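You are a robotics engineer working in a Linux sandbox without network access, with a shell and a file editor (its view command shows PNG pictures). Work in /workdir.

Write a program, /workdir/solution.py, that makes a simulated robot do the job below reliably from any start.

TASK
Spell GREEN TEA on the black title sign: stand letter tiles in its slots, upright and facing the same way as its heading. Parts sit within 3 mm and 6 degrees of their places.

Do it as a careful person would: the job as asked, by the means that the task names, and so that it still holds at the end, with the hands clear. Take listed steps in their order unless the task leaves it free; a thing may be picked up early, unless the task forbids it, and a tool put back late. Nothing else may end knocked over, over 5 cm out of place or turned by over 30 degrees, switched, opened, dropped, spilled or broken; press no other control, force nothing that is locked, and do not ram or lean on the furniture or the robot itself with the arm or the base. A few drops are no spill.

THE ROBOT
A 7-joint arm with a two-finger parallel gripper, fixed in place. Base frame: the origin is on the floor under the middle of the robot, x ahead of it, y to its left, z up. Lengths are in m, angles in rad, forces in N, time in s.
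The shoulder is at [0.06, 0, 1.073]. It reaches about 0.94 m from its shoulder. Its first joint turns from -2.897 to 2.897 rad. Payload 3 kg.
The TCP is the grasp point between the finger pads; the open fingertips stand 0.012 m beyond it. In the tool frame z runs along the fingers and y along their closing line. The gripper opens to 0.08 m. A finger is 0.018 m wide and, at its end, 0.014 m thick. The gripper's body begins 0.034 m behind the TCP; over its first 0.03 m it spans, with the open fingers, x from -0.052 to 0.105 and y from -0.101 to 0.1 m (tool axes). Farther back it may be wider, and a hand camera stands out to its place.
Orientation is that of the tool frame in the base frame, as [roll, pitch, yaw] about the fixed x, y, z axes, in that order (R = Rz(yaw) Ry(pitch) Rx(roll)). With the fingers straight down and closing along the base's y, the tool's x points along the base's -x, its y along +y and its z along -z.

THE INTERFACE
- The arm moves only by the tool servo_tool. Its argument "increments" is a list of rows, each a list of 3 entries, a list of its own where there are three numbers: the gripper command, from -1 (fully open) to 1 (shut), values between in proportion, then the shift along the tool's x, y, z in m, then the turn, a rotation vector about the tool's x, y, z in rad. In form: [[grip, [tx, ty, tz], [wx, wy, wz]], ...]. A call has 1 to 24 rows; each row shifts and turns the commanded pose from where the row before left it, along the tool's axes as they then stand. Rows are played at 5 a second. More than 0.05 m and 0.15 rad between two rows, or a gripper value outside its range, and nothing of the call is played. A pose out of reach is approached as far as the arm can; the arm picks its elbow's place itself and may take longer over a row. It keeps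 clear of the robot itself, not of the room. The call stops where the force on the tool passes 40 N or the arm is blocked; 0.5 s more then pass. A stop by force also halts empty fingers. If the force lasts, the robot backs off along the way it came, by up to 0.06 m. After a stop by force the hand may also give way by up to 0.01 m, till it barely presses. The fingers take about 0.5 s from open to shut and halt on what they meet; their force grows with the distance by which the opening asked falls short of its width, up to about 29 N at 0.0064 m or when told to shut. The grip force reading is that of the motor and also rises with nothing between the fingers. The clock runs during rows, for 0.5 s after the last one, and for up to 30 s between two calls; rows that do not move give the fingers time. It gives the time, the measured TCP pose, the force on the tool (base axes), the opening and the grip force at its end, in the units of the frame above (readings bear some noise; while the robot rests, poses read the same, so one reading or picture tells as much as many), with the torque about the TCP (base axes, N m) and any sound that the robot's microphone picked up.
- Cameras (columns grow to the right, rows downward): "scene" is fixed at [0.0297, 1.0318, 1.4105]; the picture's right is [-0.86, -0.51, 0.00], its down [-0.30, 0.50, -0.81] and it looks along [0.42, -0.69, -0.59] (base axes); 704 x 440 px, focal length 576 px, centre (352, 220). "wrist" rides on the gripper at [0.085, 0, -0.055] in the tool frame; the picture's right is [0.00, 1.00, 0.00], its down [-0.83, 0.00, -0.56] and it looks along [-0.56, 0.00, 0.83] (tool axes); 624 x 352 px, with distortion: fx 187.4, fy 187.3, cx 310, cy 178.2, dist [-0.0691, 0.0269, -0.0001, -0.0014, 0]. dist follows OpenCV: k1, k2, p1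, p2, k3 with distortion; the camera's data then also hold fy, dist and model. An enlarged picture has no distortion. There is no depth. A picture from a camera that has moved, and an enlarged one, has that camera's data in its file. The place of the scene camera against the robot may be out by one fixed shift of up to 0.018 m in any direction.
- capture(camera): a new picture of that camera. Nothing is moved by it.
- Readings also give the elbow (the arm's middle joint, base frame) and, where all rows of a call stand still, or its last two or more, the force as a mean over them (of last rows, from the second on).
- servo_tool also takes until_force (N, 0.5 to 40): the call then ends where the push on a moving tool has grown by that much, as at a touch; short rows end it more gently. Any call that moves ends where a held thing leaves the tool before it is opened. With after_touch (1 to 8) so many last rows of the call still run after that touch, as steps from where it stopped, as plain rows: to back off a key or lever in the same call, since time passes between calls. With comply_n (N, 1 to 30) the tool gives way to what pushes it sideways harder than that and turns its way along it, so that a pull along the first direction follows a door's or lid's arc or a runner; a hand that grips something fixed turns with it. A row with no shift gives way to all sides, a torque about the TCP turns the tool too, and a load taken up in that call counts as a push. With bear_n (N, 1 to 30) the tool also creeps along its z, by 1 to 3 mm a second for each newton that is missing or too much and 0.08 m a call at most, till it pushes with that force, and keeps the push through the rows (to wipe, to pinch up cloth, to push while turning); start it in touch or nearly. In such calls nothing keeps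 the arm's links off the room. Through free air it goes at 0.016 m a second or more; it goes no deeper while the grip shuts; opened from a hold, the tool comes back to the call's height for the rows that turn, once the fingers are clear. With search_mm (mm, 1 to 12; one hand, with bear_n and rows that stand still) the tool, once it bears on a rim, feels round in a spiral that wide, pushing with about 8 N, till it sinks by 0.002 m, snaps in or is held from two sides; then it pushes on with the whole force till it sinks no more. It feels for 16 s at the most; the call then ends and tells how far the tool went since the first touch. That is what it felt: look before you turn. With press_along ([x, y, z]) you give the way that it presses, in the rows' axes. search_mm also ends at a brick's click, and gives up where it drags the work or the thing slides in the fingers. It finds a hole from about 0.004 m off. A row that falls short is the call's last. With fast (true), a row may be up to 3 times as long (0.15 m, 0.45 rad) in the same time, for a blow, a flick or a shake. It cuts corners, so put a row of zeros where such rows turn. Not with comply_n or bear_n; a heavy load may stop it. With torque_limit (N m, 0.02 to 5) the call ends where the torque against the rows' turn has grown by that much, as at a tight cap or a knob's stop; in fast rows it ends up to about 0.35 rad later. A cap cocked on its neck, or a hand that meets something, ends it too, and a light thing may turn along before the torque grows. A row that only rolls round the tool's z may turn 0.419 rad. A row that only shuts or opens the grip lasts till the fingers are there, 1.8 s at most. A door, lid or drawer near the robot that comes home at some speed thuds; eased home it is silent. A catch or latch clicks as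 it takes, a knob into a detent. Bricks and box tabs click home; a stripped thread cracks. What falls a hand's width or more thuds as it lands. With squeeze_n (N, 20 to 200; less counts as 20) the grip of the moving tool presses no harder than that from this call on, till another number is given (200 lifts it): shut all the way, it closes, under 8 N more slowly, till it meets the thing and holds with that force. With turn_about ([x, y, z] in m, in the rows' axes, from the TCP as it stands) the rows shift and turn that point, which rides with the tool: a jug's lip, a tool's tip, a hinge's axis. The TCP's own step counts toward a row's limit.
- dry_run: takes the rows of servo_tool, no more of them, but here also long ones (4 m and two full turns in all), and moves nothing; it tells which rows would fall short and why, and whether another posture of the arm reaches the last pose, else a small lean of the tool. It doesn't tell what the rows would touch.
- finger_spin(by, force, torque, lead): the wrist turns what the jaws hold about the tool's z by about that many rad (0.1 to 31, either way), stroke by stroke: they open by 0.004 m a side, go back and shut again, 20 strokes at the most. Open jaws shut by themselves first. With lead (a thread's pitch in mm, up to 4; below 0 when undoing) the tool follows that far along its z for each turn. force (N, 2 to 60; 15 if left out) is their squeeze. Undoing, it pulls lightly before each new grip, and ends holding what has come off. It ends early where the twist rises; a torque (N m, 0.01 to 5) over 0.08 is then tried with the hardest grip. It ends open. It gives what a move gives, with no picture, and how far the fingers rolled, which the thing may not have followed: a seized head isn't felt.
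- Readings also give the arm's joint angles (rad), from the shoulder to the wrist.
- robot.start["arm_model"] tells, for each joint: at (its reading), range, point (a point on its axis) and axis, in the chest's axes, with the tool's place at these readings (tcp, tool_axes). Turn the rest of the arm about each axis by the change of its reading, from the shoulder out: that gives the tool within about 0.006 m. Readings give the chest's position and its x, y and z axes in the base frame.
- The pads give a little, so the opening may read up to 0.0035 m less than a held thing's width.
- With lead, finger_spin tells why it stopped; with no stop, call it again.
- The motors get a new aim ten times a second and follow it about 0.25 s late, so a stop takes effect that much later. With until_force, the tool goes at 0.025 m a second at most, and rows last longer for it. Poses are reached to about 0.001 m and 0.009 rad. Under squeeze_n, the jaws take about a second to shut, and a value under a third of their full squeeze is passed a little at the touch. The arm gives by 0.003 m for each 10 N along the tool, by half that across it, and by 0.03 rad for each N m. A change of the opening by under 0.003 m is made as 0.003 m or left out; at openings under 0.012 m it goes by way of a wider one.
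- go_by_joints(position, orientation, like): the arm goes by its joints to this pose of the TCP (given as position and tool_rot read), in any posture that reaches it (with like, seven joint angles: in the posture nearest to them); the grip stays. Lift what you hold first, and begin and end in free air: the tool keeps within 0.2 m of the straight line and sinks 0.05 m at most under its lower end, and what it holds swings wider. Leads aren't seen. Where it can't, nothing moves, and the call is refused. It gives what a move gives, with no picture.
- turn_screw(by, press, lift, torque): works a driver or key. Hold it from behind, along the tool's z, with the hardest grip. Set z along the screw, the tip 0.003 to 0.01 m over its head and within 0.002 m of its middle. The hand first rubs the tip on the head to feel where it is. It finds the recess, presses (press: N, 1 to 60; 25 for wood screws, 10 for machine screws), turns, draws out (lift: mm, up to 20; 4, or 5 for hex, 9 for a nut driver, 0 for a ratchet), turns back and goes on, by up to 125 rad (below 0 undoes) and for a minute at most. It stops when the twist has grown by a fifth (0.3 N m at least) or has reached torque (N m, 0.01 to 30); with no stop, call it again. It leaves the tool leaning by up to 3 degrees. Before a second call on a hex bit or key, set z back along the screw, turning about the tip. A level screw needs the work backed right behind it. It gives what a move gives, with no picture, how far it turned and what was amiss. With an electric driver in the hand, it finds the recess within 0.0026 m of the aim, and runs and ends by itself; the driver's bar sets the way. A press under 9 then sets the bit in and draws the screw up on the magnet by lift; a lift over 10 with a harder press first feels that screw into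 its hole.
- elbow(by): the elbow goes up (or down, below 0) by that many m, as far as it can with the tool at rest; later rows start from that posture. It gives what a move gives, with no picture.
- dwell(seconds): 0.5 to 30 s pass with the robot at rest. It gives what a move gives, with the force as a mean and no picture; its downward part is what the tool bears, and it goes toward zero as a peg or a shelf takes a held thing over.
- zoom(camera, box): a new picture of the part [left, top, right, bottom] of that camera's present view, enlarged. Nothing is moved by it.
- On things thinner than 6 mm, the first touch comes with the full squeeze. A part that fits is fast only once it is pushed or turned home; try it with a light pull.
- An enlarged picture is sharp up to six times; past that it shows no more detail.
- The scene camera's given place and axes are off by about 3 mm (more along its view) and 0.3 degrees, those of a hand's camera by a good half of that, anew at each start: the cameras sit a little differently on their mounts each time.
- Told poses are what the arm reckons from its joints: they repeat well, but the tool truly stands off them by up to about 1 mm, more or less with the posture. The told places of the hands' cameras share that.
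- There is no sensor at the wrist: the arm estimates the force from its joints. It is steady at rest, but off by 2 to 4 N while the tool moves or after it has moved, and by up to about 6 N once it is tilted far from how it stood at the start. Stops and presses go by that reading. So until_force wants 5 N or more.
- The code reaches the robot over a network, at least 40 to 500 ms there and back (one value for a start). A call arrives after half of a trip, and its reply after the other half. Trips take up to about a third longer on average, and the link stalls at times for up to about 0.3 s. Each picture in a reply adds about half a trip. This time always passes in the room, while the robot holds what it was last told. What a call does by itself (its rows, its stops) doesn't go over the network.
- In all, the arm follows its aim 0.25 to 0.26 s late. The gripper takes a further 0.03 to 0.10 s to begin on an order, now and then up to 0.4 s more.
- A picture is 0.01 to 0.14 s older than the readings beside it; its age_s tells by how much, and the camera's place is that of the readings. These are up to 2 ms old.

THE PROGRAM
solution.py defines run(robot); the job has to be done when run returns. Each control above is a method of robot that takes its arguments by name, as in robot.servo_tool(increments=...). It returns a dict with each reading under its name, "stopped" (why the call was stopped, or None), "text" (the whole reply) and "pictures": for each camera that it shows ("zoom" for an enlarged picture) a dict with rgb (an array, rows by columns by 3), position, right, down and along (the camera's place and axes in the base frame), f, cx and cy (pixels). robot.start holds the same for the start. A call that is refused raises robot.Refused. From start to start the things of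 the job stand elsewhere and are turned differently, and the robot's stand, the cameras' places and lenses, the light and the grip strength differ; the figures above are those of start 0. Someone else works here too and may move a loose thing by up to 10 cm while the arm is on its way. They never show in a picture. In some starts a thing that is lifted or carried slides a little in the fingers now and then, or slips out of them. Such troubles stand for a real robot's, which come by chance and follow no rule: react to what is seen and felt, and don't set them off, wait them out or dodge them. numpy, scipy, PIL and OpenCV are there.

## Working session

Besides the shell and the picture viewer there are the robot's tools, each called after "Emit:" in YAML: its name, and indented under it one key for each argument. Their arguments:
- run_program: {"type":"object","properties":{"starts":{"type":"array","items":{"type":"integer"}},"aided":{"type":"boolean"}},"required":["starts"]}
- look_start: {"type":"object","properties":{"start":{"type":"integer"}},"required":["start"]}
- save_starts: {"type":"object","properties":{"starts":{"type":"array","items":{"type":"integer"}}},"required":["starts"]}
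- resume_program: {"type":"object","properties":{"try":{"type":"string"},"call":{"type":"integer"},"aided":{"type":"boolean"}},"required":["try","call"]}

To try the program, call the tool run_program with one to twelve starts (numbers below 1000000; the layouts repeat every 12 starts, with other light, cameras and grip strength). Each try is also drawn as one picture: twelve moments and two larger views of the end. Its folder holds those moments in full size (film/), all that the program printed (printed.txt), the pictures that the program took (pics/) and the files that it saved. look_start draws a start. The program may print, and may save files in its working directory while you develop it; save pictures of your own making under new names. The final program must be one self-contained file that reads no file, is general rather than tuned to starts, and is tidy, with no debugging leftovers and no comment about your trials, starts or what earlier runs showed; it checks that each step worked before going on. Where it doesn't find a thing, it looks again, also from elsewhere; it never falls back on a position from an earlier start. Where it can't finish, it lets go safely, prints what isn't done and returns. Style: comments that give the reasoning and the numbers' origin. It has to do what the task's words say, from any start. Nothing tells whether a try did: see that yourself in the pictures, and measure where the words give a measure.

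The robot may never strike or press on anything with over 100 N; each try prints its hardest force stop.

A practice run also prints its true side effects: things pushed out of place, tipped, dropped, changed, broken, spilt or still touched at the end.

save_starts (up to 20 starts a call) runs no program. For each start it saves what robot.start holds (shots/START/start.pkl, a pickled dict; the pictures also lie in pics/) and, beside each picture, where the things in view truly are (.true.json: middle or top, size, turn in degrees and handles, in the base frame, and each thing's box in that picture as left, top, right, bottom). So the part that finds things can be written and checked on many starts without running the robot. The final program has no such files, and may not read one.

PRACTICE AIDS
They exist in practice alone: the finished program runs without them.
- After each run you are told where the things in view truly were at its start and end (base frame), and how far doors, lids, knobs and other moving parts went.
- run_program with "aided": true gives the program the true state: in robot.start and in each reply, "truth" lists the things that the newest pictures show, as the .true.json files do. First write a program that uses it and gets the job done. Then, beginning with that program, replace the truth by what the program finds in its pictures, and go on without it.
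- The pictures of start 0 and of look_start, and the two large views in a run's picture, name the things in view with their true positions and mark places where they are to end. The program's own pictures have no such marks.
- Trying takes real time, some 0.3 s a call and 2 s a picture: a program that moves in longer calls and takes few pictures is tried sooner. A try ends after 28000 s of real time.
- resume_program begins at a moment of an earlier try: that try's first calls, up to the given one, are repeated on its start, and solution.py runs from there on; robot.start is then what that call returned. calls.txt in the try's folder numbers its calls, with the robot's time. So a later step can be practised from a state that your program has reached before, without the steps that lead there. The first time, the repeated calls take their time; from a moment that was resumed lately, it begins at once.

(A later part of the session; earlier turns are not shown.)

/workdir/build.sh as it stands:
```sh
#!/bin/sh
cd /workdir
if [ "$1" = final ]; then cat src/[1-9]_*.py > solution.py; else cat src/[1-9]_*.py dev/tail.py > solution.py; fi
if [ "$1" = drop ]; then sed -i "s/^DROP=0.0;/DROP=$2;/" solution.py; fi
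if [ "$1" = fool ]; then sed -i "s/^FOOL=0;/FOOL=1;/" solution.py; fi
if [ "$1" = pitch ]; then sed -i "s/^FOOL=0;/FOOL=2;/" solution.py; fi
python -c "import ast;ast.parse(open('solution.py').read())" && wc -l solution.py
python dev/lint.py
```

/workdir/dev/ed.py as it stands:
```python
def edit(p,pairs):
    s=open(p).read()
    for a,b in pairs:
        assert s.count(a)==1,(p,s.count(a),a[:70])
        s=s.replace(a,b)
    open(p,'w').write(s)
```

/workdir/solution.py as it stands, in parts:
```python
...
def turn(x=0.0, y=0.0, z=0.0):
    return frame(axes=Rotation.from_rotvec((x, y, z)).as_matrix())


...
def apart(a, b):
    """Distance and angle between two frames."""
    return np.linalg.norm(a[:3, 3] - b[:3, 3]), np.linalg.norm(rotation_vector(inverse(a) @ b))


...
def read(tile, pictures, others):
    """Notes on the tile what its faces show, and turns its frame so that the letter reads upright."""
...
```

```bash
cd /workdir && cat src/5_job.py
```

```text
# ---------------------------------------------------------------- the job

CLEAR_Z = 0.90                  # 0.02 m over the seated tiles
WIDE = (110, 0, 510, 225)       # the part of the wrist picture above the fingers
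TOUCH = 9.0                     # safely over the 2 to 6 N by which the force reading is off
SIGN_WEIGHT = 14.0              # as the force reading rises on lifting it
SOME_LEAN, ANY_LEAN = 0.55, 1.4  # of the tool, to gain reach and room, or to turn a tile over
MOST_MOVES = 6                  # a tile that lies face down in a tight place needs four


class Job:
    def __init__(self, robot):
        self.robot, self.arm, self.scene = robot, Arm(robot), Scene()
        # A picture that shows nothing of use can leave a calculation without data, hence the ValueError.
        self.troubles = (Surprise, robot.Refused, ValueError)
        self.home = None        # where the sign belongs, while it is slid nearer
        self.far = []           # the slots for which it was slid
        self.carried = None     # the tile last taken
        self.surveys = 0

    # ------------------------------------------------ moving

    def travel(self, goal):
        """Up, across and down, so high that neither a held tile nor a corner of the tilted hand meets a tile."""
        ends = (self.arm.aim, goal)
        way = path(*ends, 1.0, 0.2)
        lowest = min(part.corners()[:, 2].min() - tool[2, 3] for tool in way for part in hand_body(tool))
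        height = CLEAR_Z + max(0.05, -lowest)
        raised = [within_reach(shift(z=height - tool[2, 3]) @ tool) if tool[2, 3] < height else tool for tool in ends]
        self.arm.move(*raised, goal)
        self.arm.raise_elbow()

    def close_on(self, tool, opening, width):
        """Lowers the open fingers round a thing and shuts them; what they then hold must be that wide."""
        arm = self.arm
        # They come down between their own planes, which slant if the thing leans.
        above = within_reach(frame(0.035 * unit(UP - tool[2, 1] * tool[:3, 1])) @ tool)
        if not arm.can_reach(within_reach(shift(z=0.065) @ above), above, tool):
            self.scene.failed.append(tool)
            raise Surprise("the grip is out of reach")
        arm.grip(opening)
        self.travel(above)
        if not arm.attempt(tool, step=0.005, touch=TOUCH) and apart(arm.pose, tool)[0] > 0.003:
            self.scene.failed.append(tool)
            arm.move(above)
            raise Surprise("the fingers met something on their way down")
        arm.grip(0.0)
        if abs(arm.opening - width) > 0.0035:
            arm.grip(opening)
            arm.move(above)
            raise Surprise("the fingers did not close on what they should")

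    def let_go(self):
        """Opens just enough to clear the neighbours, and backs off along the fingers."""
        arm = self.arm
        arm.held = None
        arm.grip(arm.opening + RELEASE)
        # The fingertips are clear after 0.023 m, so it does no harm if this falls a little short.
        arm.attempt(within_reach(arm.aim @ shift(z=-0.035)), step=0.015)

    # ------------------------------------------------ looking

    def scan(self, poses):
        """Wide pictures from these poses."""
        pictures = []
        for pose in min(poses, poses[::-1], key=lambda order: apart(order[0], self.arm.aim)[0]):
            self.travel(pose)
            pictures.append(self.arm.picture(WIDE))
        return pictures

    def take_stock(self, pictures, low, high):
        scene = self.scene
        scene.chart(pictures, low, high)        # for the counter's outline
        found = find_tiles(pictures, low, high, scene.sign_boxes(), [], scene.on_counter)
        scene.merge([tile for tile in found if scene.on_counter(tile.centre)], pictures)
        scene.chart(pictures, low, high)

    def locate_sign(self, pictures, low, high):
        """Finds the sign anew, and takes the slots off the list whose tiles are no longer in them."""
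        scene = self.scene
        sign = find_sign(pictures, low, high, scene.filled, scene.sign)
        if sign is None:
            raise Surprise("the sign is not to be seen")
        scene.sign = sign
        scene.filled -= scene.vacated(pictures)

    def survey(self):
        """Looks over the counter from an arc along its front, from other places each time."""
        grid, scene_picture = self.scene.grid, Picture(self.robot.start["pictures"]["scene"])
        counter = ndimage.binary_opening(scene_picture.plan(scene_picture.counter, grid, COUNTER_Z) > 0.5, iterations=4)
        x, y = (grid.points()[counter] - SHOULDER[:2]).T
        near = np.hypot(x, y) < 0.9
        first, last = np.percentile(np.arctan2(y, x)[near], (1, 99)) if near.any() else (-1.5, 1.5)
        edge = np.hypot(x, y).min(initial=0.6)
        wider, farther = ((0.1, 0.09), (0.25, 0.14), (0.4, 0.03))[self.surveys % 3]
        self.surveys += 1
        distance = np.clip(edge + farther, 0.45, 0.7)
        # Farther round than 1.8 rad the arm would meet the robot's body.
        first, last = np.clip((first - wider, last + wider), -1.8, 1.8)
        bearings = np.linspace(first, last, int((last - first) * distance / 0.16) + 2)
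        # From 0.32 m up and tilted a little, the camera sees from right below itself to 0.45 m beyond.
        stations = [hanging((SHOULDER[0] + distance * np.cos(b), distance * np.sin(b), COUNTER_Z + 0.32),
                            b + np.pi, outward_tilt(b, 0.1)) for b in bearings]
        places = np.array([station[:2, 3] for station in stations])
        view = self.scan(stations), places.min(0) - 0.45, places.max(0) + 0.45
        self.locate_sign(*view)
        self.take_stock(*view)

    def look_around(self, point):
        """Wide pictures of the counter about this point from three places before it, and that part's corners."""
        poses = []
        for swing, nearer in ((-0.2, 0.02), (0.0, 0.11), (0.2, 0.02)):      # together they show the whole sign
            bearing, distance = azimuth(point) + swing, min(radius(point) - nearer, 0.74)
            position = (SHOULDER[0] + distance * np.cos(bearing), distance * np.sin(bearing), COUNTER_Z + 0.3)
            poses.append(hanging(position, bearing + np.pi - 2 * swing))
        return self.scan(poses), point[:2] - 0.3, point[:2] + 0.3

    def inspect(self, tile):
        """Measures and reads the tile from close by, and gives it as it is known then."""
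        scene, arm = self.scene, self.arm
        tile.looks += 1
        poses = plan_views(scene, arm, tile)
        if poses is None:
            raise Surprise("a tile cannot be looked at from close by")
        pictures = []
        for pose in poses:
            self.travel(pose)
            pictures.append(arm.picture_of(tile.corners(0.018)))
        neighbours = [other for other in scene.tiles if other is not tile]
        hints = [tile.pose] if tile.lean > 0.15 or scene.astray(tile) else []
        found = find_tiles(pictures, tile.centre[:2] - 0.05, tile.centre[:2] + 0.05, scene.sign_boxes(), neighbours,
                           lambda spot: tile.distance(spot) < 0.02, hints)
        seen = min(found, key=lambda other: apart(other.pose, tile.pose)[0], default=None)
        if seen is None or apart(seen.pose, tile.pose)[0] > 0.025:
            scene.missed.append(tile.centre)
            raise Surprise("a tile is not where it was")
        seen.succeed(tile)
        seen.fresh = True
        # Whatever else was thought to be in that very place was this tile, made out wrongly from afar.
        scene.tiles = [other for other in neighbours if not seen.overlaps(other)] + [seen]
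        scene.tiles += [new for new in found if all(apart(new.pose, old.pose)[0] > 0.02 for old in scene.tiles)]
        read(seen, pictures, scene.boxes(seen))
        return seen

    def measure_sign(self, tool, x):
        """Measures the sign about x from two places beside this pose of the tool."""
        scene, arm = self.scene, self.arm
        poses = [frame(aside * scene.sign.pose[:3, 1]) @ tool for aside in (0.045, -0.045, 0.09, -0.09)]
        poses = [pose for pose in poses if spare_reach(pose) > 0.005][:2]
        if len(poses) < 2:
            raise Surprise("the sign cannot be looked at from close by")
        stretch = Box(scene.sign.pose @ shift(x), np.array([0.075, 0.045, 0.018]))
        pictures = []
        for pose in sorted(poses, key=lambda pose: apart(pose, arm.aim)[0]):
            self.travel(pose)
            pictures.append(arm.picture_of(stretch.corners()))
        sign, others = Sign(scene.sign.pose), scene.boxes(scene.sign)
        spread = [0.01, 0.01, 0.005, LEVEL, LEVEL, 0.05]
        fit_sign(sign, pictures, [], others, spread, (0.012, 0.006), MOUNT_SLACK)
        share = fit_sign(sign, pictures, scene.empty, others, spread, (0.008, 0.004, 0.002, 0.001, 0.001))
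        # The slots repeat, so the fit also holds if the sign was moved along itself by their pitch. An empty slot
        # then shows in the place of a seated tile or of a plain end. As that may be a shadow, a wider look decides.
        end = SIGN_HALF[0] - 0.009
        if any(darkness(sign, pictures, place) > 0.35 for place in (-end, end, *SLOT_X[list(scene.filled)])):
            self.locate_sign(*self.look_around(sign.centre))
        # The cameras' errors account for 0.01 m and 0.02 rad between two measures; well over that, it was moved.
        moved = np.greater(apart(sign.pose, scene.sign.pose), (0.015, 0.035)).any()
        if share < 0.6 or moved or scene.vacated(pictures):
            raise Surprise("the sign is not where it was")
        scene.sign = sign

    def measure_held(self):
        """Measures how the tile sits in the fingers, and tells whether it could be made out.

        It can shift along the pads and turn about their closing line.
        """
        arm = self.arm
        picture = arm.picture_of(Tile(arm.pose @ arm.held).corners(0.008))
        picture.open[:] = True
        tool = arm.tool_in(picture)
        others = self.scene.boxes(self.scene.sign) + fingers(tool, arm.opening)
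        spread = np.concatenate([[0.005] * 3, np.where(np.abs(arm.held[1, :3]) > 0.9, 0.2, 0.005)])
        best, least = None, 0.7
        # A patterned background has edges too, so the search is kept narrow and begun from several places.
        for angle, x, z in itertools.product((0.0, -0.2, 0.2, -0.5, 0.5), (0.0, -0.005, 0.005), (0.0, 0.005)):
            tile = Tile(tool @ shift(x, 0, z) @ turn(y=angle) @ arm.held, -np.inf)
            share = fit_tile(tile, [picture], others, spread, (0.003, 0.002, 0.001, 0.0005))
            if share > least:
                best, least = tile, share + 0.03
            if least > 0.95:
                break
        if best:
            arm.held = inverse(tool) @ best.pose
        return best is not None

    # ------------------------------------------------ tiles

    def take(self, tile, grip):
        arm = self.arm
        self.scene.missed.append(tile.centre)       # till it has worked
        self.close_on(grip.tool, grip.opening, grip.width)
        self.scene.missed.pop()
        # A tipped or leaning tile leaves its slot along its own length.
        taken = grip.tool @ grip.held
        out = frame(0.015 * (-tile.down[2] * taken[:3, 2] if tile.down[2] else UP))
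        arm.held, self.carried = grip.held, tile
        self.scene.tiles.remove(tile)
        if not arm.attempt(out @ arm.aim, step=0.005, touch=2 * TOUCH):
            self.let_go()
            raise Surprise("the tile did not come free")

    def set_down(self, goal):
        """Puts the held tile on the counter in this frame."""
        arm, tile = self.arm, self.carried
        tool = goal @ inverse(arm.held)
        self.scene.failed.append(tool)      # till it has worked
        self.travel(within_reach(shift(z=0.1) @ tool))
        self.measure_held()
        tool = goal @ inverse(arm.held)
        self.travel(shift(z=0.01) @ tool)
        # Camera and arm place the foot to 3 mm, so it is sent that far into the counter and stopped by the touch.
        arm.attempt(shift(z=-0.003) @ tool, step=0.002, touch=6.0)
        if arm.pose[2, 3] > tool[2, 3] + 0.006:
            raise Surprise("the tile met something above the counter")
        self.let_go()
        self.scene.failed.pop()
        tile.pose, tile.rim, tile.fresh = goal, COUNTER_Z, False
        tile.looks, tile.moves = 0, tile.moves + 1
        self.scene.tiles.append(tile)

    def put_aside(self):
        """Sets the held tile down on bare counter, as nearly upright as the grip allows."""
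        arm, scene = self.arm, self.scene
        obstacles, pose = Obstacles(scene, scene.boxes()), arm.pose @ arm.held
        ways = np.vstack([np.eye(3), -np.eye(3)])
        for down in sorted(ways, key=lambda way: (way[2] >= 0, pose[2, :3] @ way)):
            for _, goal in parking_places(scene, pose[:3, 3], down):
                if obstacles.effort(goal @ inverse(arm.held), arm.opening, RELEASE) < 1.0:
                    return self.set_down(goal)
        raise Surprise("there is no place to put the tile down")

    def lower_into(self, slot):
        """Lowers the held tile into the slot and tells whether it went all the way."""
        arm = self.arm
        seated = self.scene.sign.seat(slot) @ inverse(arm.held)
        foot, offset = apply(arm.held, (0, 0, -TILE_HALF[2])), np.zeros(3)
        # From the height of the seated tiles' tops on, a touch ends the move, in case the slot is not empty.
        self.travel(shift(z=2 * TILE_HALF[2] + 0.005) @ seated)
        # The joints' friction leaves an error that stays much the same while they keep turning the same way.
        # So it is read and taken out on the way down.
        for clearance, share in ((0.01, 0.8), (0.003, 0.5)):
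            wanted = shift(z=SLOT_DEPTH + clearance) @ seated
            if not arm.attempt(frame(offset) @ wanted, step=0.005, touch=TOUCH + 3):
                break
            offset += share * (apply(wanted, foot) - apply(arm.pose, foot))
        else:
            arm.attempt(frame(offset) @ shift(z=-0.001) @ seated, step=0.002, touch=TOUCH + 3)
            # A tile that only grazed the rim slides in under a plain push; a search would then drag the sign.
            deep_enough, sunk = seated[2, 3] + 0.003, SLOT_DEPTH
            while arm.pose[2, 3] > deep_enough and sunk > 0.002:
                sunk = arm.bear_down(TOUCH + 3, search=False)
            if arm.pose[2, 3] > deep_enough:
                arm.bear_down(TOUCH + 3, search=True)
            if arm.pose[2, 3] < deep_enough:
                return True
        arm.move(shift(z=0.02) @ arm.aim, step=0.005)
        return False

    def seat(self, slot):
        """Stands the held tile in the slot; puts it aside for a new grip if that does not work."""
        arm, scene = self.arm, self.scene
        for _ in range(3):
            self.measure_sign(shift(z=0.085) @ scene.sign.seat(slot) @ inverse(arm.held), SLOT_X[slot])
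            if not self.measure_held():
                continue
            tool = scene.sign.seat(slot) @ inverse(arm.held)
            if Obstacles(scene, scene.boxes()).effort(tool, arm.opening, RELEASE) == np.inf:
                break
            if self.lower_into(slot):
                self.let_go()
                return self.check_seated(slot)
        self.put_aside()
        raise Surprise("the tile did not go into its slot")

    def check_seated(self, slot):
        """Looks at the tile just let go, from the front if the arm reaches there."""
        scene, arm, tile = self.scene, self.arm, self.scene.sign.seated(slot)
        above = frame(tile.centre + 0.125 * UP, arm.aim[:3, :3])
        poses = [frame(side * 0.08 * tile.pose[:3, 1]) @ above for side in (-1, 1)]
        self.travel(next((pose for pose in poses if spare_reach(pose) > 0.005), within_reach(above)))
        pictures = [arm.picture_of(tile.corners(0.012))]
        # In the shade the letter's ink, up to a fifth of what shows, may not count as part of the tile.
        if (whiteness_of(tile, pictures) or 0.0) < 0.75:
            raise Surprise("the tile does not stand in its slot")
        tile.letter = WORD[slot]        # unless the picture shows otherwise
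        read(tile, pictures, scene.boxes())
        if tile.letter != WORD[slot] or apart(tile.pose, scene.sign.seat(slot))[1] > 0.1:
            raise Surprise("the tile in the slot does not read right")
        scene.filled.add(slot)

    def bring_nearer(self, tile):
        """Draws the tile's rack towards the robot by another tile in it, after moving on what stands in its way."""
        scene = self.scene
        plan, mates = plan_draw(scene, tile), rack_mates(scene, tile)
        if plan is None:
            return False
        way, in_the_way = plan
        if in_the_way:
            loose = self.inspect(in_the_way[0])
            goals = parking_places(scene, loose.centre, -UP) if (loose.letter or "?") in WORD else []
            goals = goals or [(0.0, frame(1.15 * way) @ standing(*loose.centre[:2], COUNTER_Z + TILE_HALF[2],
                                                                 yaw_of(loose.pose)))]
            return self.move_tile(loose, grips_on(loose, [FACES], SOME_LEAN), goals)
        handle = self.inspect(min(mates, key=lambda mate: radius(mate.centre)))
        plan = plan_transfer(scene, handle, grips_on(handle, [FACES], 0.0), [(0.0, handle.pose)])
        if plan is None:
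            return False
        self.close_on(plan[0].tool, plan[0].opening, plan[0].width)
        self.arm.attempt(frame(way) @ self.arm.aim, step=0.003, touch=TOUCH + 3)
        drawn = frame((self.arm.pose - plan[0].tool)[:3, 3] * (1, 1, 0))
        for mate in rack_mates(scene, tile):
            mate.pose, mate.drawn = drawn @ mate.pose, True
        self.let_go()
        self.take_stock(*self.look_around(tile.centre))
        return True

    def move_tile(self, tile, grips, goals):
        plan = plan_transfer(self.scene, tile, grips, goals)
        if plan:
            self.take(tile, plan[0])
            self.set_down(plan[1])
        return plan is not None

    def stand_up(self, tile):
        """Takes a fallen tile one step towards standing on bare counter, and tells whether there was one.

        The counter leaves the hand room to turn it by a quarter at most, so from its head it goes by way of
        its side. Where there is no room even for that, it is first moved to where there is.
        """
        scene = self.scene
        if not tile.fresh:
            self.inspect(tile)
            return True
        ways = [-UP] if tile.letter else sorted([-UP, UP], key=lambda way: -way @ tile.down)
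        if tile.letter and tile.down[2] > 0:
            ways = [np.array([-1.0, 0, 0]), np.array([1.0, 0, 0])]
        grips = grips_on(tile, [EDGES, FACES, ENDS], ANY_LEAN)
        return self.move_tile(tile, grips, scene.origin_of(tile)) or any(
            self.move_tile(tile, grips, parking_places(scene, tile.centre, way)) for way in ways + [tile.down])

    def work_on(self, slot):
        """Takes the next step towards filling the slot, and tells whether there was one."""
        scene = self.scene
        # Tiles that read right come first, then unread ones, then those only read from afar.
        tiles = [tile for tile in scene.tiles if not scene.astray(tile) and tile.moves < MOST_MOVES
                 and scene.misses(tile) < 3
                 and tile.looks < (6 if tile.letter == WORD[slot] else 2 if tile.letter is None else 1)]
        if not tiles:
            return False
        right = [tile for tile in tiles if tile.letter == WORD[slot]]
        tile = self.inspect(min(right, key=lambda t: (t.looks, radius(t.centre))) if right else
                            min(tiles, key=lambda t: (t.looks, t.match)))
        if tile.letter != WORD[slot] or scene.astray(tile):
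            return True
        plan = plan_transfer(scene, tile, grips_on(tile, [FACES], SOME_LEAN), [(0.0, scene.sign.seat(slot))], 2.5)
        if plan:
            self.take(tile, plan[0])
            self.seat(slot)
            return True
        if tile.racked and not tile.drawn and spare_reach(hanging(tile.centre, 0)) < -0.01 and self.bring_nearer(tile):
            tile.looks -= 1
            return True
        return self.move_tile(tile, grips_on(tile, [FACES, EDGES], SOME_LEAN), parking_places(scene, tile.centre, -UP))

    # ------------------------------------------------ the sign

    def slide_sign(self, goals, to_fill):
        """Slides the sign to the first of the goals that it can; tells whether there was such a one."""
        scene, arm = self.scene, self.arm
        plan = plan_slide(scene, goals, to_fill)
        if plan is None:
            return False
        handle, goal = inverse(plan[0]), plan[1]
        self.measure_sign(shift(z=0.115) @ scene.sign.pose @ handle, handle[0, 3])
        self.home = scene.sign.pose if self.home is None else self.home
        self.close_on(scene.sign.pose @ handle, FULL_OPENING, 2 * SIGN_HALF[1])
        # Dragged in a stiff grip the sign can bind on the counter, so it is eased just clear of it.
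        goal, eased = standing(*goal[:2, 3], scene.sign.centre[2], yaw_of(goal)), shift(z=0.005)
        arrived = arm.attempt(eased @ arm.aim, eased @ goal @ handle, step=0.005, angle=0.02,
                              touch=SIGN_WEIGHT + TOUCH + 3)
        arm.attempt(shift(z=-0.012) @ arm.aim, step=0.002, touch=TOUCH)
        scene.sign = Sign(arm.aim @ inverse(handle))
        self.let_go()
        if not arrived:
            raise Surprise("the sign met something while it slid")
        self.locate_sign(*self.look_around(scene.sign.centre))
        return True

    def slide_back(self):
        view = self.look_around(self.home[:3, 3])
        self.locate_sign(*view)
        self.take_stock(*view)
        # If something has been put in its place, it goes as far back as there is room.
        way = path(self.home @ turn(x=np.pi), self.scene.sign.pose @ turn(x=np.pi), 0.01, 0.05)
        if not self.slide_sign([self.home] + [pose @ turn(x=np.pi) for pose in way], []):
            raise Surprise("the sign cannot be slid back")
        # Where one end drags, the sign lags behind the hand by up to a sixth of its turn.
        if apart(self.scene.sign.pose, self.home)[1] > 0.025:
            self.slide_sign([self.home], [])
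        self.home = None

    # ------------------------------------------------ the whole

    def step(self):
        """Does what is next, and tells whether anything was left to do."""
        scene = self.scene
        if self.arm.held is None:
            for tile in scene.tiles:
                if scene.astray(tile) and tile.moves < MOST_MOVES and scene.misses(tile) < 3 and self.stand_up(tile):
                    return True
        if self.home is None:
            self.far = far_slots(scene.sign.pose, scene.empty)
        far = [slot for slot in self.far if slot in scene.empty]
        if self.home is not None and not far:
            self.slide_back()
            return True
        if not scene.empty:
            self.locate_sign(*self.look_around(scene.sign.centre))
            return bool(scene.empty)
        if self.arm.held is None and far_slots(scene.sign.pose, far):
            # A leaning tool can make up for some of the distance, should there be no room for a longer slide.
            for limit in EASY_RADIUS + np.array([0.0, 0.03, 0.06]):
                if max(radius(scene.sign.seat(slot)[:3, 3]) for slot in far) > limit + 0.008:
                    if self.slide_sign(work_places(scene, far, limit), far):
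                        return True
        # From far to near, so that the near end stays free to grip the sign by.
        for slot in sorted(far or scene.empty, key=lambda slot: -radius(scene.sign.seat(slot)[:3, 3])):
            if self.arm.held is None:
                if self.work_on(slot):
                    return True
            elif self.carried.letter == WORD[slot]:
                self.seat(slot)
                return True
        if self.arm.held is None:
            # What hid a face or stood in the way may be gone by now, so all tiles get another chance.
            scene.missed.clear()
            for tile in scene.tiles:
                tile.looks = 0
            raise Surprise("no tile for the empty slots was found or can be taken")
        self.put_aside()
        return True

    def work(self):
        """Steps on till all is done, or till there were too many surprises with the same slots left to fill."""
        surprises, sure = collections.Counter(), False
        while max(surprises.values(), default=0) < 12:
            try:
                if not sure and self.arm.held is None:
                    self.survey()
                elif not sure:
                    self.locate_sign(*self.look_around(self.scene.sign.centre))
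                sure = True
                if not self.step():
                    return
            except self.troubles as why:
                print(f"Looking again: {why}.")
                surprises[len(self.scene.filled)] += 1
                sure = False

    def leave(self):
        """Puts down what is still held, returns the sign, and takes the hand away."""
        for _ in range(4):
            try:
                if self.arm.held is not None:
                    self.put_aside()
                if self.home is not None:
                    self.slide_back()
                self.withdraw()
                break
            except self.troubles as why:
                print(f"While leaving: {why}.")
        if self.home is not None:
            print("Not done: the sign is not back in its place.")
        if self.scene.empty:
            print("Not done: no tile in", ", ".join(f"slot {slot + 1} ({WORD[slot]})" for slot in self.scene.empty))
        else:
            print("GREEN TEA stands on the sign.")

    def withdraw(self):
        bearing = azimuth(self.arm.aim[:3, 3])
        self.travel(hanging((SHOULDER[0] + 0.45 * np.cos(bearing), 0.45 * np.sin(bearing), COUNTER_Z + 0.32),
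                            bearing + np.pi))


def run(robot):
    job = Job(robot)
    job.work()
    job.leave()
```

```bash
cd /workdir && python - <<'E'
exec(open('dev/ed.py').read())
edit('src/5_job.py',[("""        # Where one end drags, the sign lags behind the hand by up to a sixth of its turn.
        if apart(self.scene.sign.pose, self.home)[1] > 0.025:
""","""        # Where one end drags, the sign lags behind the hand; a second, short slide takes out what the camera can tell.
        if np.greater(apart(self.scene.sign.pose, self.home), (0.006, 0.025)).any():
""")])
E
./build.sh final; awk 'length>120' solution.py; grep -n -i -E "debug|trial|start [0-9]|earlier run|open\(|truth|pickle|TODO" solution.py; cat /tmp/j.py; sed -n 1,60p solution.py
```

```text
1786 solution.py
import numpy as np
X=[-0.157,-0.115,-0.073,-0.031,0.011,0.073,0.115,0.157]
D={
60:("586 529 -79","586 529 -79","G 555 682 -79;R 563 641 -79;E 571 600 -79;E 580 559 -79;N 589 518 -79;T 600 457 -79;E 609 416 -79;A 618 375 -79"),
61:("576 485 98","576 486 98","G 599 331 98;R 593 373 98;E 560 600 97;E 587 414 98;N 575 496 98;T 566 558 97;E 581 456 98;A 554 641 99"),
62:("712 446 -122","713 446 -121","G 793 581 -121;R 771 545 -121;E 750 509 -121;E 728 473 -121;N 707 436 -121;T 675 383 -121;E 654 347 -121;A 633 311 -121"),
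63:("554 555 77","551 556 77","G 516 404 77;R 525 444 77;E 577 668 77;E 534 485 77;N 553 568 77;T 567 628 77;E 544 526 77;A 587 710 77"),
64:("602 550 -74","602 550 -74","G 558 701 -74;R 570 661 -74;E 581 621 -74;E 593 580 -74;N 605 540 -74;T 622 481 -74;E 634 440 -74;A 646 399 -74"),
65:("521 442 44","523 441 44","G 410 332 44;R 440 361 44;E 470 391 44;E 606 520 44;N 531 448 43;T 576 491 44;E 501 419 44;A 636 549 44"),
66:("509 467 -34","509 468 -34","G 380 557 -34;R 414 532 -35;E 604 403 -34;E 449 509 -34;N 519 461 -35;T 570 426 -34;E 483 486 -34;A 639 379 -34"),
67:("504 534 -159","504 534 -160","G 652 589 -159;R 612 574 -160;E 573 560 -160;E 397 495 -160;N 494 531 -160;T 436 509 -160;E 534 546 -160;A 357 479 -160"),
68:("636 481 -179","636 479 -179","G 793 482 -179;R 751 481 -179;E 709 481 -179;E 668 480 -179;N 625 479 -179;T 563 478 -179;E 521 476 -179;A 479 476 -179"),
69:("476 627 53","476 627 53","G 380 503 52;R 406 535 53;E 546 718 52;E 457 602 52;N 483 635 52;T 521 684 52;E 432 568 53;A 572 751 52"),
70:("532 484 -142","533 483 -143","G 659 579 -143;R 625 553 -143;E 591 528 -143;E 558 502 -142;N 524 477 -143;T 475 440 -143;E 442 414 -143;A 408 388 -142"),
71:("608 468 -88","609 468 -88","G 604 625 -89;R 605 583 -88;E 607 540 -89;E 607 499 -88;N 609 456 -88;T 611 395 -88;E 612 352 -89;A 614 310 -89")}
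for s,(a,b,t) in D.items():
    a=np.array(a.split(),float); b=np.array(b.split(),float); u=np.array([np.cos(np.radians(b[2])),np.sin(np.radians(b[2]))])
    T=sorted(((np.array(v[1:3],float)-b[:2])@u,v[0],np.array(v[1:3],float),float(v[3])) for v in map(str.split,t.split(';')))
    print(s,''.join(v[1] for v in T),'worst %.1f mm'%max(np.linalg.norm(v[2]-b[:2]-1000*x*u) for x,v in zip(X,T)),'%.0f deg'%max(abs(v[3]-b[2]) for v in T),'| sign %.1f mm %.0f deg from its start'%(np.linalg.norm(a[:2]-b[:2]),abs(a[2]-b[2])))
"""Spell GREEN TEA with letter tiles in the slots of the title sign.

The wrist camera surveys the counter and finds the sign and the tiles by fitting
boxes to their outlines. Each tile is read, taken by its faces and measured in
the hand. Its slot is measured with the same camera from the same side, so the
error of the camera's mount drops out, as it must with 0.5 mm of play a side.
For slots beyond the arm's reach the sign is slid nearer, and back afterwards.

Lengths are in m, angles in rad, forces in N. Frames are 4 x 4 matrices. A tile
and the sign have x to the reader's right, y away from the reader and z up.
"""
import collections
import itertools
import string

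import cv2
import numpy as np
from scipy import ndimage
from scipy.spatial.transform import Rotation

WORD = "GREENTEA"

# Measured sizes of the things.
COUNTER_Z = 0.800
TILE_HALF = np.array([0.018, 0.007, 0.029])
TILE_ROUNDING = 0.0015
RACK_FLOOR, RACK_TOP = 0.007, 0.016                # above the counter
SIGN_HALF = np.array([0.195, 0.031, 0.018])
SLOT_HALF = np.array([0.0185, 0.00755])
SLOT_DEPTH = 0.014
# Five slots and three, 42 mm apart and 20 mm more between the words. Seen from
# the heading the five are on the left, so this pattern also tells the front.
SLOT_X = np.array([-0.157, -0.115, -0.073, -0.031, 0.011, 0.073, 0.115, 0.157])

UP = np.array([0.0, 0.0, 1.0])
SIGNS = np.array(list(itertools.product((-1, 1), repeat=3)))


# ---------------------------------------------------------------- geometry

def frame(position=(0, 0, 0), axes=np.eye(3)):
    result = np.eye(4)
    result[:3, :3], result[:3, 3] = axes, position
    return result


def shift(x=0.0, y=0.0, z=0.0):
    return frame((x, y, z))


def turn(x=0.0, y=0.0, z=0.0):
    return frame(axes=Rotation.from_rotvec((x, y, z)).as_matrix())


def inverse(f):
    return frame(-f[:3, :3].T @ f[:3, 3], f[:3, :3].T)


def apply(f, points):
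    return np.asarray(points) @ f[:3, :3].T + f[:3, 3]
```

Emit:
run_program:
  starts: [84,85,86,87,88,89,90,91,92,93,94,95]

```text
start 84: the program ran to its end; ended at 411 s after 266 calls; force stops 0; side effects: none; picture: runs/033_start84/film.png
truly, at the start (base frame, m): title sign middle [0.586, 0.528, 0.818], turned -79.0 degrees; letter g tile middle [0.816, 0.279, 0.829], turned 126.0 degrees; letter r tile middle [0.353, 0.69, 0.836], turned -51.0 degrees; letter e tile middle [0.294, 0.642, 0.836], turned -51.0 degrees; letter e tile middle [0.383, 0.653, 0.836], turned -51.0 degrees; letter n tile middle [0.74, 0.194, 0.836], turned -48.0 degrees; letter t tile middle [0.265, 0.678, 0.836], turned -51.0 degrees; letter e tile middle [0.734, 0.314, 0.836], turned -48.0 degrees; letter a tile middle [0.721, 0.152, 0.829], turned 124.0 degrees; letter m tile middle [0.324, 0.605, 0.836], turned -51.0 degrees; oak letter rack middle [0.324, 0.666, 0.808], turned -51.0 degrees; letter s tile middle [0.324, 0.726, 0.836], turned -51.0 degrees
truly, at the end (base frame, m): title sign middle [0.589, 0.529, 0.818], turned -78.0 degrees; letter g tile middle [0.557, 0.682, 0.851], turned -78.0 degrees; letter r tile middle [0.566, 0.641, 0.851], turned -78.0 degrees; letter e tile middle [0.575, 0.6, 0.851], turned -78.0 degrees; letter e tile middle [0.582, 0.559, 0.851], turned -78.0 degrees; letter n tile middle [0.592, 0.518, 0.851], turned -78.0 degrees; letter t tile middle [0.604, 0.457, 0.851], turned -78.0 degrees; letter e tile middle [0.612, 0.416, 0.851], turned -79.0 degrees; letter a tile middle [0.621, 0.376, 0.851], turned -78.0 degrees; letter m tile middle [0.327, 0.607, 0.836], turned -51.0 degrees; oak letter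 rack middle [0.327, 0.667, 0.808], turned -51.0 degrees
GREEN TEA stands on the sign.

start 85: the program ran to its end; ended at 522 s after 336 calls; force stops 0; side effects: none; picture: runs/033_start85/film.png
truly, at the start (base frame, m): title sign middle [0.576, 0.485, 0.818], turned 98.0 degrees; letter g tile middle [0.771, 0.242, 0.829], turned -19.0 degrees; letter r tile middle [0.288, 0.697, 0.836], turned -42.0 degrees; letter e tile middle [0.237, 0.641, 0.836], turned -42.0 degrees; letter e tile middle [0.323, 0.666, 0.836], turned -42.0 degrees; letter n tile middle [0.716, 0.142, 0.836], turned -32.0 degrees; letter t tile middle [0.202, 0.673, 0.836], turned -42.0 degrees; letter e tile middle [0.713, 0.278, 0.829], turned -32.0 degrees; letter a tile middle [0.637, 0.192, 0.836], turned -32.0 degrees; letter m tile middle [0.272, 0.609, 0.836], turned -42.0 degrees; oak letter rack middle [0.262, 0.669, 0.808], turned -42.0 degrees; letter s tile middle [0.253, 0.729, 0.836], turned -42.0 degrees
truly, at the end (base frame, m): title sign middle [0.577, 0.485, 0.818], turned 98.0 degrees; letter g tile middle [0.6, 0.33, 0.851], turned 98.0 degrees; letter r tile middle [0.594, 0.372, 0.851], turned 98.0 degrees; letter e tile middle [0.561, 0.599, 0.851], turned 98.0 degrees; letter e tile middle [0.582, 0.455, 0.851], turned 98.0 degrees; letter n tile middle [0.576, 0.497, 0.851], turned 98.0 degrees; letter t tile middle [0.567, 0.558, 0.851], turned 99.0 degrees; letter e tile middle [0.588, 0.414, 0.851], turned 99.0 degrees; letter a tile middle [0.554, 0.641, 0.851], turned 98.0 degrees; letter m tile middle [0.272, 0.61, 0.836], turned -43.0 degrees; oak letter rack middle [0.263, 0.671, 0.808], turned -43.0 degrees
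Looking again: the tile slipped out of the fingers.
Looking again: the tile slipped out of the fingers.
GREEN TEA stands on the sign.

start 86: the program ran to its end; ended at 603 s after 399 calls; force stops 0; side effects: none; picture: runs/033_start86/film.png
truly, at the start (base frame, m): title sign middle [0.711, 0.447, 0.818], turned -122.0 degrees; letter g tile middle [0.863, 0.283, 0.836], turned -43.0 degrees; letter r tile middle [0.392, 0.715, 0.836], turned -66.0 degrees; letter e tile middle [0.322, 0.683, 0.836], turned -66.0 degrees; letter e tile middle [0.411, 0.672, 0.836], turned -66.0 degrees; letter n tile middle [0.812, 0.227, 0.836], turned -43.0 degrees; letter t tile middle [0.303, 0.726, 0.836], turned -66.0 degrees; letter e tile middle [0.794, 0.347, 0.836], turned -43.0 degrees; letter a tile middle [0.743, 0.291, 0.836], turned -43.0 degrees; letter m tile middle [0.342, 0.641, 0.836], turned -66.0 degrees
truly, at the end (base frame, m): title sign middle [0.708, 0.447, 0.818], turned -121.0 degrees; letter g tile middle [0.788, 0.582, 0.851], turned -121.0 degrees; letter r tile middle [0.766, 0.546, 0.851], turned -121.0 degrees; letter e tile middle [0.745, 0.51, 0.851], turned -121.0 degrees; letter e tile middle [0.723, 0.474, 0.851], turned -120.0 degrees; letter n tile middle [0.702, 0.438, 0.851], turned -122.0 degrees; letter t tile middle [0.67, 0.385, 0.851], turned -121.0 degrees; letter e tile middle [0.648, 0.349, 0.851], turned -121.0 degrees; letter a tile middle [0.627, 0.313, 0.851], turned -121.0 degrees; letter k tile middle [0.775, 0.257, 0.836], turned -45.0 degrees
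Looking again: the tile slipped out of the fingers.
Looking again: the tile slipped out of the fingers.
GREEN TEA stands on the sign.

start 87: the program ran to its end; ended at 441 s after 278 calls; force stops 0; side effects: none; picture: runs/033_start87/film.png
truly, at the start (base frame, m): title sign middle [0.554, 0.555, 0.818], turned 77.0 degrees; letter g tile middle [0.787, 0.29, 0.836], turned -36.0 degrees; letter r tile middle [0.363, 0.701, 0.836], turned -54.0 degrees; letter e tile middle [0.302, 0.656, 0.836], turned -54.0 degrees; letter e tile middle [0.391, 0.663, 0.836], turned -54.0 degrees; letter n tile middle [0.785, 0.093, 0.829], turned -13.0 degrees; letter t tile middle [0.205, 0.672, 0.829], turned 129.0 degrees; letter e tile middle [0.711, 0.346, 0.836], turned -36.0 degrees; letter a tile middle [0.666, 0.284, 0.836], turned -36.0 degrees; letter m tile middle [0.33, 0.618, 0.836], turned -54.0 degrees
truly, at the end (base frame, m): title sign middle [0.556, 0.555, 0.818], turned 77.0 degrees; letter g tile middle [0.522, 0.402, 0.851], turned 77.0 degrees; letter r tile middle [0.53, 0.443, 0.851], turned 77.0 degrees; letter e tile middle [0.582, 0.667, 0.851], turned 78.0 degrees; letter e tile middle [0.549, 0.525, 0.851], turned 77.0 degrees; letter n tile middle [0.559, 0.566, 0.851], turned 77.0 degrees; letter t tile middle [0.572, 0.626, 0.851], turned 78.0 degrees; letter e tile middle [0.54, 0.484, 0.851], turned 77.0 degrees; letter a tile middle [0.591, 0.708, 0.851], turned 78.0 degrees; letter m tile middle [0.334, 0.62, 0.836], turned -51.0 degrees; oak letter rack middle [0.336, 0.681, 0.808], turned -53.0 degrees
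GREEN TEA stands on the sign.

start 88: the program ran to its end; ended at 439 s after 270 calls; force stops 0; side effects: none; picture: runs/033_start88/film.png
truly, at the start (base frame, m): title sign middle [0.602, 0.549, 0.818], turned -74.0 degrees; letter g tile middle [0.79, 0.233, 0.836], turned -41.0 degrees; letter r tile middle [0.29, 0.705, 0.836], turned -54.0 degrees; letter e tile middle [0.229, 0.659, 0.836], turned -54.0 degrees; letter e tile middle [0.318, 0.667, 0.836], turned -54.0 degrees; letter n tile middle [0.741, 0.175, 0.836], turned -41.0 degrees; letter t tile middle [0.201, 0.697, 0.836], turned -54.0 degrees; letter e tile middle [0.719, 0.294, 0.836], turned -41.0 degrees; letter a tile middle [0.669, 0.236, 0.836], turned -41.0 degrees; letter k tile middle [0.705, 0.206, 0.836], turned -41.0 degrees
truly, at the end (base frame, m): title sign middle [0.603, 0.55, 0.818], turned -74.0 degrees; letter g tile middle [0.559, 0.701, 0.851], turned -74.0 degrees; letter r tile middle [0.571, 0.66, 0.851], turned -74.0 degrees; letter e tile middle [0.583, 0.62, 0.851], turned -73.0 degrees; letter e tile middle [0.595, 0.58, 0.851], turned -74.0 degrees; letter n tile middle [0.606, 0.539, 0.851], turned -74.0 degrees; letter t tile middle [0.624, 0.48, 0.851], turned -74.0 degrees; letter e tile middle [0.635, 0.44, 0.851], turned -74.0 degrees; letter a tile middle [0.646, 0.399, 0.851], turned -74.0 degrees; letter m tile middle [0.259, 0.623, 0.836], turned -52.0 degrees; oak letter rack middle [0.262, 0.684, 0.808], turned -53.0 degrees
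GREEN TEA stands on the sign.

start 89: the program ran to its end; ended at 462 s after 295 calls; force stops 0; side effects: none; picture: runs/033_start89/film.png
truly, at the start (base frame, m): title sign middle [0.521, 0.442, 0.818], turned 44.0 degrees; letter g tile middle [0.781, 0.064, 0.836], turned -49.0 degrees; letter r tile middle [0.396, 0.501, 0.836], turned -47.0 degrees; letter e tile middle [0.275, 0.467, 0.829], turned 134.0 degrees; letter e tile middle [0.428, 0.467, 0.836], turned -47.0 degrees; letter n tile middle [0.723, 0.014, 0.836], turned -49.0 degrees; letter t tile middle [0.318, 0.422, 0.829], turned -46.0 degrees; letter e tile middle [0.819, 0.122, 0.829], turned -78.0 degrees; letter a tile middle [0.662, 0.085, 0.836], turned -49.0 degrees; letter m tile middle [0.372, 0.415, 0.836], turned -47.0 degrees; oak letter rack middle [0.368, 0.476, 0.808], turned -47.0 degrees; letter s tile middle [0.364, 0.536, 0.836], turned -47.0 degrees; bottle cap middle [0.39, 0.692, 0.916], turned -35.0 degrees; bitters bottle middle [0.39, 0.692, 0.865], turned -35.0 degrees
truly, at the end (base frame, m): title sign middle [0.523, 0.441, 0.818], turned 44.0 degrees; letter g tile middle [0.411, 0.332, 0.851], turned 44.0 degrees; letter r tile middle [0.44, 0.361, 0.851], turned 44.0 degrees; letter e tile middle [0.47, 0.39, 0.851], turned 44.0 degrees; letter e tile middle [0.605, 0.52, 0.851], turned 44.0 degrees; letter n tile middle [0.532, 0.448, 0.851], turned 44.0 degrees; letter t tile middle [0.575, 0.491, 0.851], turned 44.0 degrees; letter e tile middle [0.501, 0.419, 0.851], turned 44.0 degrees; letter a tile middle [0.636, 0.549, 0.851], turned 44.0 degrees; letter m tile middle [0.372, 0.415, 0.836], turned -47.0 degrees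; letter s tile middle [0.364, 0.536, 0.836], turned -47.0 degrees; oak letter rack middle [0.368, 0.476, 0.808], turned -47.0 degrees; bottle cap middle [0.39, 0.692, 0.916], turned -35.0 degrees; bitters bottle middle [0.39, 0.692, 0.865], turned -35.0 degrees
GREEN TEA stands on the sign.

start 90: the program ran to its end; ended at 362 s after 225 calls; force stops 0; side effects: none; picture: runs/033_start90/film.png
truly, at the start (base frame, m): title sign middle [0.509, 0.467, 0.818], turned -34.0 degrees; letter g tile middle [0.738, 0.194, 0.836], turned -21.0 degrees; letter r tile middle [0.257, 0.673, 0.836], turned -35.0 degrees; letter e tile middle [0.214, 0.61, 0.836], turned -35.0 degrees; letter e tile middle [0.296, 0.646, 0.836], turned -35.0 degrees; letter n tile middle [0.711, 0.123, 0.836], turned -21.0 degrees; letter t tile middle [0.134, 0.62, 0.829], turned 147.0 degrees; letter e tile middle [0.65, 0.227, 0.836], turned -21.0 degrees; letter a tile middle [0.623, 0.156, 0.836], turned -21.0 degrees; letter m tile middle [0.252, 0.583, 0.836], turned -35.0 degrees; oak letter rack middle [0.235, 0.641, 0.808], turned -35.0 degrees; letter s tile middle [0.218, 0.699, 0.836], turned -35.0 degrees; bottle cap middle [0.283, 0.798, 0.916], turned -35.0 degrees; bottle cap middle [0.505, 0.839, 1.112], turned -57.0 degrees; bitters bottle middle [0.283, 0.798, 0.865], turned -35.0 degrees
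truly, at the end (base frame, m): title sign middle [0.509, 0.467, 0.818], turned -34.0 degrees; letter g tile middle [0.379, 0.556, 0.851], turned -35.0 degrees; letter r tile middle [0.414, 0.532, 0.851], turned -34.0 degrees; letter e tile middle [0.604, 0.403, 0.851], turned -34.0 degrees; letter e tile middle [0.449, 0.509, 0.851], turned -34.0 degrees; letter n tile middle [0.518, 0.462, 0.851], turned -34.0 degrees; letter t tile middle [0.569, 0.426, 0.851], turned -35.0 degrees; letter e tile middle [0.483, 0.485, 0.851], turned -35.0 degrees; letter a tile middle [0.638, 0.379, 0.851], turned -34.0 degrees; letter k tile middle [0.668, 0.14, 0.836], turned -19.0 degrees; letter l tile middle [0.694, 0.211, 0.836], turned -19.0 degrees; walnut letter rack middle [0.681, 0.176, 0.808], turned -19.0 degrees
GREEN TEA stands on the sign.

start 91: the program ran to its end; ended at 657 s after 340 calls; force stops 0; side effects: none; picture: runs/033_start91/film.png
truly, at the start (base frame, m): title sign middle [0.504, 0.535, 0.818], turned -159.0 degrees; letter g tile middle [0.77, 0.249, 0.829], turned 129.0 degrees; letter r tile middle [0.153, 0.648, 0.829], turned -83.0 degrees; letter e tile middle [0.24, 0.621, 0.836], turned -67.0 degrees; letter e tile middle [0.328, 0.607, 0.836], turned -67.0 degrees; letter n tile middle [0.706, 0.152, 0.836], turned -45.0 degrees; letter t tile middle [0.222, 0.664, 0.836], turned -67.0 degrees; letter e tile middle [0.717, 0.3, 0.829], turned 140.0 degrees; letter a tile middle [0.593, 0.323, 0.829], turned 148.0 degrees
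truly, at the end (base frame, m): title sign middle [0.506, 0.531, 0.818], turned -160.0 degrees; letter g tile middle [0.653, 0.586, 0.851], turned -160.0 degrees; letter r tile middle [0.613, 0.571, 0.851], turned -160.0 degrees; letter e tile middle [0.574, 0.556, 0.851], turned -160.0 degrees; letter e tile middle [0.535, 0.542, 0.851], turned -160.0 degrees; letter n tile middle [0.495, 0.527, 0.851], turned -160.0 degrees; letter t tile middle [0.438, 0.505, 0.851], turned -160.0 degrees; letter e tile middle [0.398, 0.49, 0.851], turned -160.0 degrees; letter a tile middle [0.358, 0.476, 0.851], turned -160.0 degrees; letter k tile middle [0.672, 0.185, 0.836], turned -46.0 degrees; letter l tile middle [0.727, 0.238, 0.836], turned -46.0 degrees; walnut letter rack middle [0.699, 0.212, 0.808], turned -46.0 degrees; letter m tile middle [0.259, 0.578, 0.836], turned -68.0 degrees
Looking again: the tile slipped out of the fingers.
Looking again: the tile slipped out of the fingers.
GREEN TEA stands on the sign.

start 92: the program ran to its end; ended at 485 s after 307 calls; force stops 0; side effects: none; picture: runs/033_start92/film.png
truly, at the start (base frame, m): title sign middle [0.637, 0.481, 0.818], turned -179.0 degrees; letter g tile middle [0.893, 0.164, 0.836], turned -59.0 degrees; letter r tile middle [0.396, 0.634, 0.836], turned -42.0 degrees; letter e tile middle [0.344, 0.578, 0.836], turned -42.0 degrees; letter e tile middle [0.43, 0.602, 0.836], turned -43.0 degrees; letter n tile middle [0.848, 0.09, 0.829], turned -148.0 degrees; letter t tile middle [0.26, 0.604, 0.829], turned -72.0 degrees; letter e tile middle [0.845, 0.244, 0.836], turned -59.0 degrees; letter a tile middle [0.729, 0.217, 0.829], turned -68.0 degrees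; letter m tile middle [0.379, 0.546, 0.836], turned -42.0 degrees
truly, at the end (base frame, m): title sign middle [0.636, 0.484, 0.818], turned -179.0 degrees; letter g tile middle [0.793, 0.486, 0.851], turned -179.0 degrees; letter r tile middle [0.752, 0.486, 0.851], turned -179.0 degrees; letter e tile middle [0.71, 0.485, 0.851], turned -179.0 degrees; letter e tile middle [0.667, 0.485, 0.851], turned -179.0 degrees; letter n tile middle [0.625, 0.484, 0.851], turned -179.0 degrees; letter t tile middle [0.564, 0.483, 0.851], turned -179.0 degrees; letter e tile middle [0.521, 0.482, 0.851], turned -179.0 degrees; letter a tile middle [0.479, 0.481, 0.851], turned -179.0 degrees; letter k tile middle [0.766, 0.179, 0.836], turned -60.0 degrees; letter m tile middle [0.38, 0.547, 0.836], turned -44.0 degrees
GREEN TEA stands on the sign.

start 93: the program ran to its end; ended at 528 s after 287 calls; force stops 0; side effects: none; picture: runs/033_start93/film.png
truly, at the start (base frame, m): title sign middle [0.476, 0.627, 0.818], turned 53.0 degrees; letter g tile middle [0.786, 0.262, 0.836], turned -65.0 degrees; letter r tile middle [0.302, 0.757, 0.836], turned -28.0 degrees; letter e tile middle [0.266, 0.69, 0.836], turned -28.0 degrees; letter e tile middle [0.344, 0.735, 0.836], turned -28.0 degrees; letter n tile middle [0.717, 0.23, 0.836], turned -65.0 degrees; letter t tile middle [0.225, 0.713, 0.836], turned -28.0 degrees; letter e tile middle [0.747, 0.347, 0.836], turned -65.0 degrees; letter a tile middle [0.678, 0.315, 0.836], turned -65.0 degrees; letter m tile middle [0.308, 0.668, 0.836], turned -28.0 degrees
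truly, at the end (base frame, m): title sign middle [0.476, 0.627, 0.818], turned 53.0 degrees; letter g tile middle [0.381, 0.502, 0.851], turned 53.0 degrees; letter r tile middle [0.407, 0.535, 0.851], turned 53.0 degrees; letter e tile middle [0.457, 0.603, 0.851], turned 53.0 degrees; letter e tile middle [0.432, 0.569, 0.851], turned 53.0 degrees; letter n tile middle [0.483, 0.636, 0.851], turned 53.0 degrees; letter t tile middle [0.52, 0.685, 0.851], turned 54.0 degrees; letter e tile middle [0.546, 0.719, 0.851], turned 53.0 degrees; letter a tile middle [0.571, 0.752, 0.851], turned 53.0 degrees; letter m tile middle [0.312, 0.675, 0.836], turned -25.0 degrees; oak letter rack middle [0.285, 0.729, 0.808], turned -25.0 degrees
truly, parts that move: middle toy truck wheel turns from 0 (shut) to 360 (open) degrees: -0 at the start, -0 to -0 on the way, -0 at the end
GREEN TEA stands on the sign.

start 94: the program ran to its end; ended at 507 s after 318 calls; force stops 0; side effects: none; picture: runs/033_start94/film.png
truly, at the start (base frame, m): title sign middle [0.532, 0.484, 0.818], turned -142.0 degrees; letter g tile middle [0.903, 0.117, 0.829], turned 133.0 degrees; letter r tile middle [0.4, 0.608, 0.829], turned -70.0 degrees; letter e tile middle [0.326, 0.512, 0.836], turned -43.0 degrees; letter e tile middle [0.412, 0.535, 0.836], turned -43.0 degrees; letter n tile middle [0.774, 0.039, 0.836], turned -55.0 degrees; letter t tile middle [0.291, 0.544, 0.836], turned -43.0 degrees; letter e tile middle [0.781, 0.16, 0.836], turned -55.0 degrees; letter a tile middle [0.719, 0.116, 0.836], turned -55.0 degrees; letter m tile middle [0.36, 0.48, 0.836], turned -43.0 degrees; letter s tile middle [0.344, 0.6, 0.836], turned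 -43.0 degrees
truly, at the end (base frame, m): title sign middle [0.531, 0.484, 0.818], turned -142.0 degrees; letter g tile middle [0.655, 0.58, 0.851], turned -142.0 degrees; letter r tile middle [0.622, 0.555, 0.851], turned -142.0 degrees; letter e tile middle [0.589, 0.529, 0.851], turned -142.0 degrees; letter e tile middle [0.555, 0.503, 0.851], turned -142.0 degrees; letter n tile middle [0.522, 0.478, 0.851], turned -143.0 degrees; letter t tile middle [0.473, 0.44, 0.851], turned -142.0 degrees; letter e tile middle [0.439, 0.414, 0.851], turned -142.0 degrees; letter a tile middle [0.406, 0.389, 0.851], turned -142.0 degrees; letter m tile middle [0.36, 0.479, 0.836], turned -44.0 degrees; oak letter rack middle [0.351, 0.539, 0.808], turned -43.0 degrees
Looking again: the tile slipped out of the fingers.
GREEN TEA stands on the sign.

start 95: the program ran to its end; ended at 471 s after 256 calls; force stops 1, the hardest at 40 N; side effects: none; picture: runs/033_start95/film.png
truly, at the start (base frame, m): title sign middle [0.609, 0.467, 0.818], turned -88.0 degrees; letter g tile middle [0.84, 0.113, 0.836], turned -51.0 degrees; letter r tile middle [0.348, 0.568, 0.836], turned -45.0 degrees; letter e tile middle [0.294, 0.514, 0.836], turned -45.0 degrees; letter e tile middle [0.255, 0.613, 0.829], turned -148.0 degrees; letter n tile middle [0.781, 0.065, 0.836], turned -51.0 degrees; letter t tile middle [0.261, 0.547, 0.836], turned -45.0 degrees; letter e tile middle [0.78, 0.185, 0.836], turned -51.0 degrees; letter a tile middle [0.721, 0.137, 0.836], turned -51.0 degrees; letter m tile middle [0.327, 0.481, 0.836], turned -45.0 degrees; oak letter rack middle [0.321, 0.541, 0.808], turned -45.0 degrees; letter s tile middle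 [0.315, 0.601, 0.836], turned -45.0 degrees
truly, at the end (base frame, m): title sign middle [0.611, 0.469, 0.818], turned -89.0 degrees; letter g tile middle [0.607, 0.625, 0.851], turned -88.0 degrees; letter r tile middle [0.608, 0.584, 0.851], turned -88.0 degrees; letter e tile middle [0.61, 0.541, 0.851], turned -89.0 degrees; letter e tile middle [0.615, 0.353, 0.851], turned -89.0 degrees; letter n tile middle [0.612, 0.457, 0.851], turned -88.0 degrees; letter t tile middle [0.613, 0.396, 0.851], turned -89.0 degrees; letter e tile middle [0.611, 0.499, 0.851], turned -89.0 degrees; letter a tile middle [0.616, 0.311, 0.851], turned -88.0 degrees; letter m tile middle [0.328, 0.482, 0.836], turned -46.0 degrees; oak letter rack middle [0.323, 0.542, 0.808], turned -45.0 degrees; letter s tile middle [0.316, 0.602, 0.836], turned -45.0 degrees
GREEN TEA stands on the sign.
```

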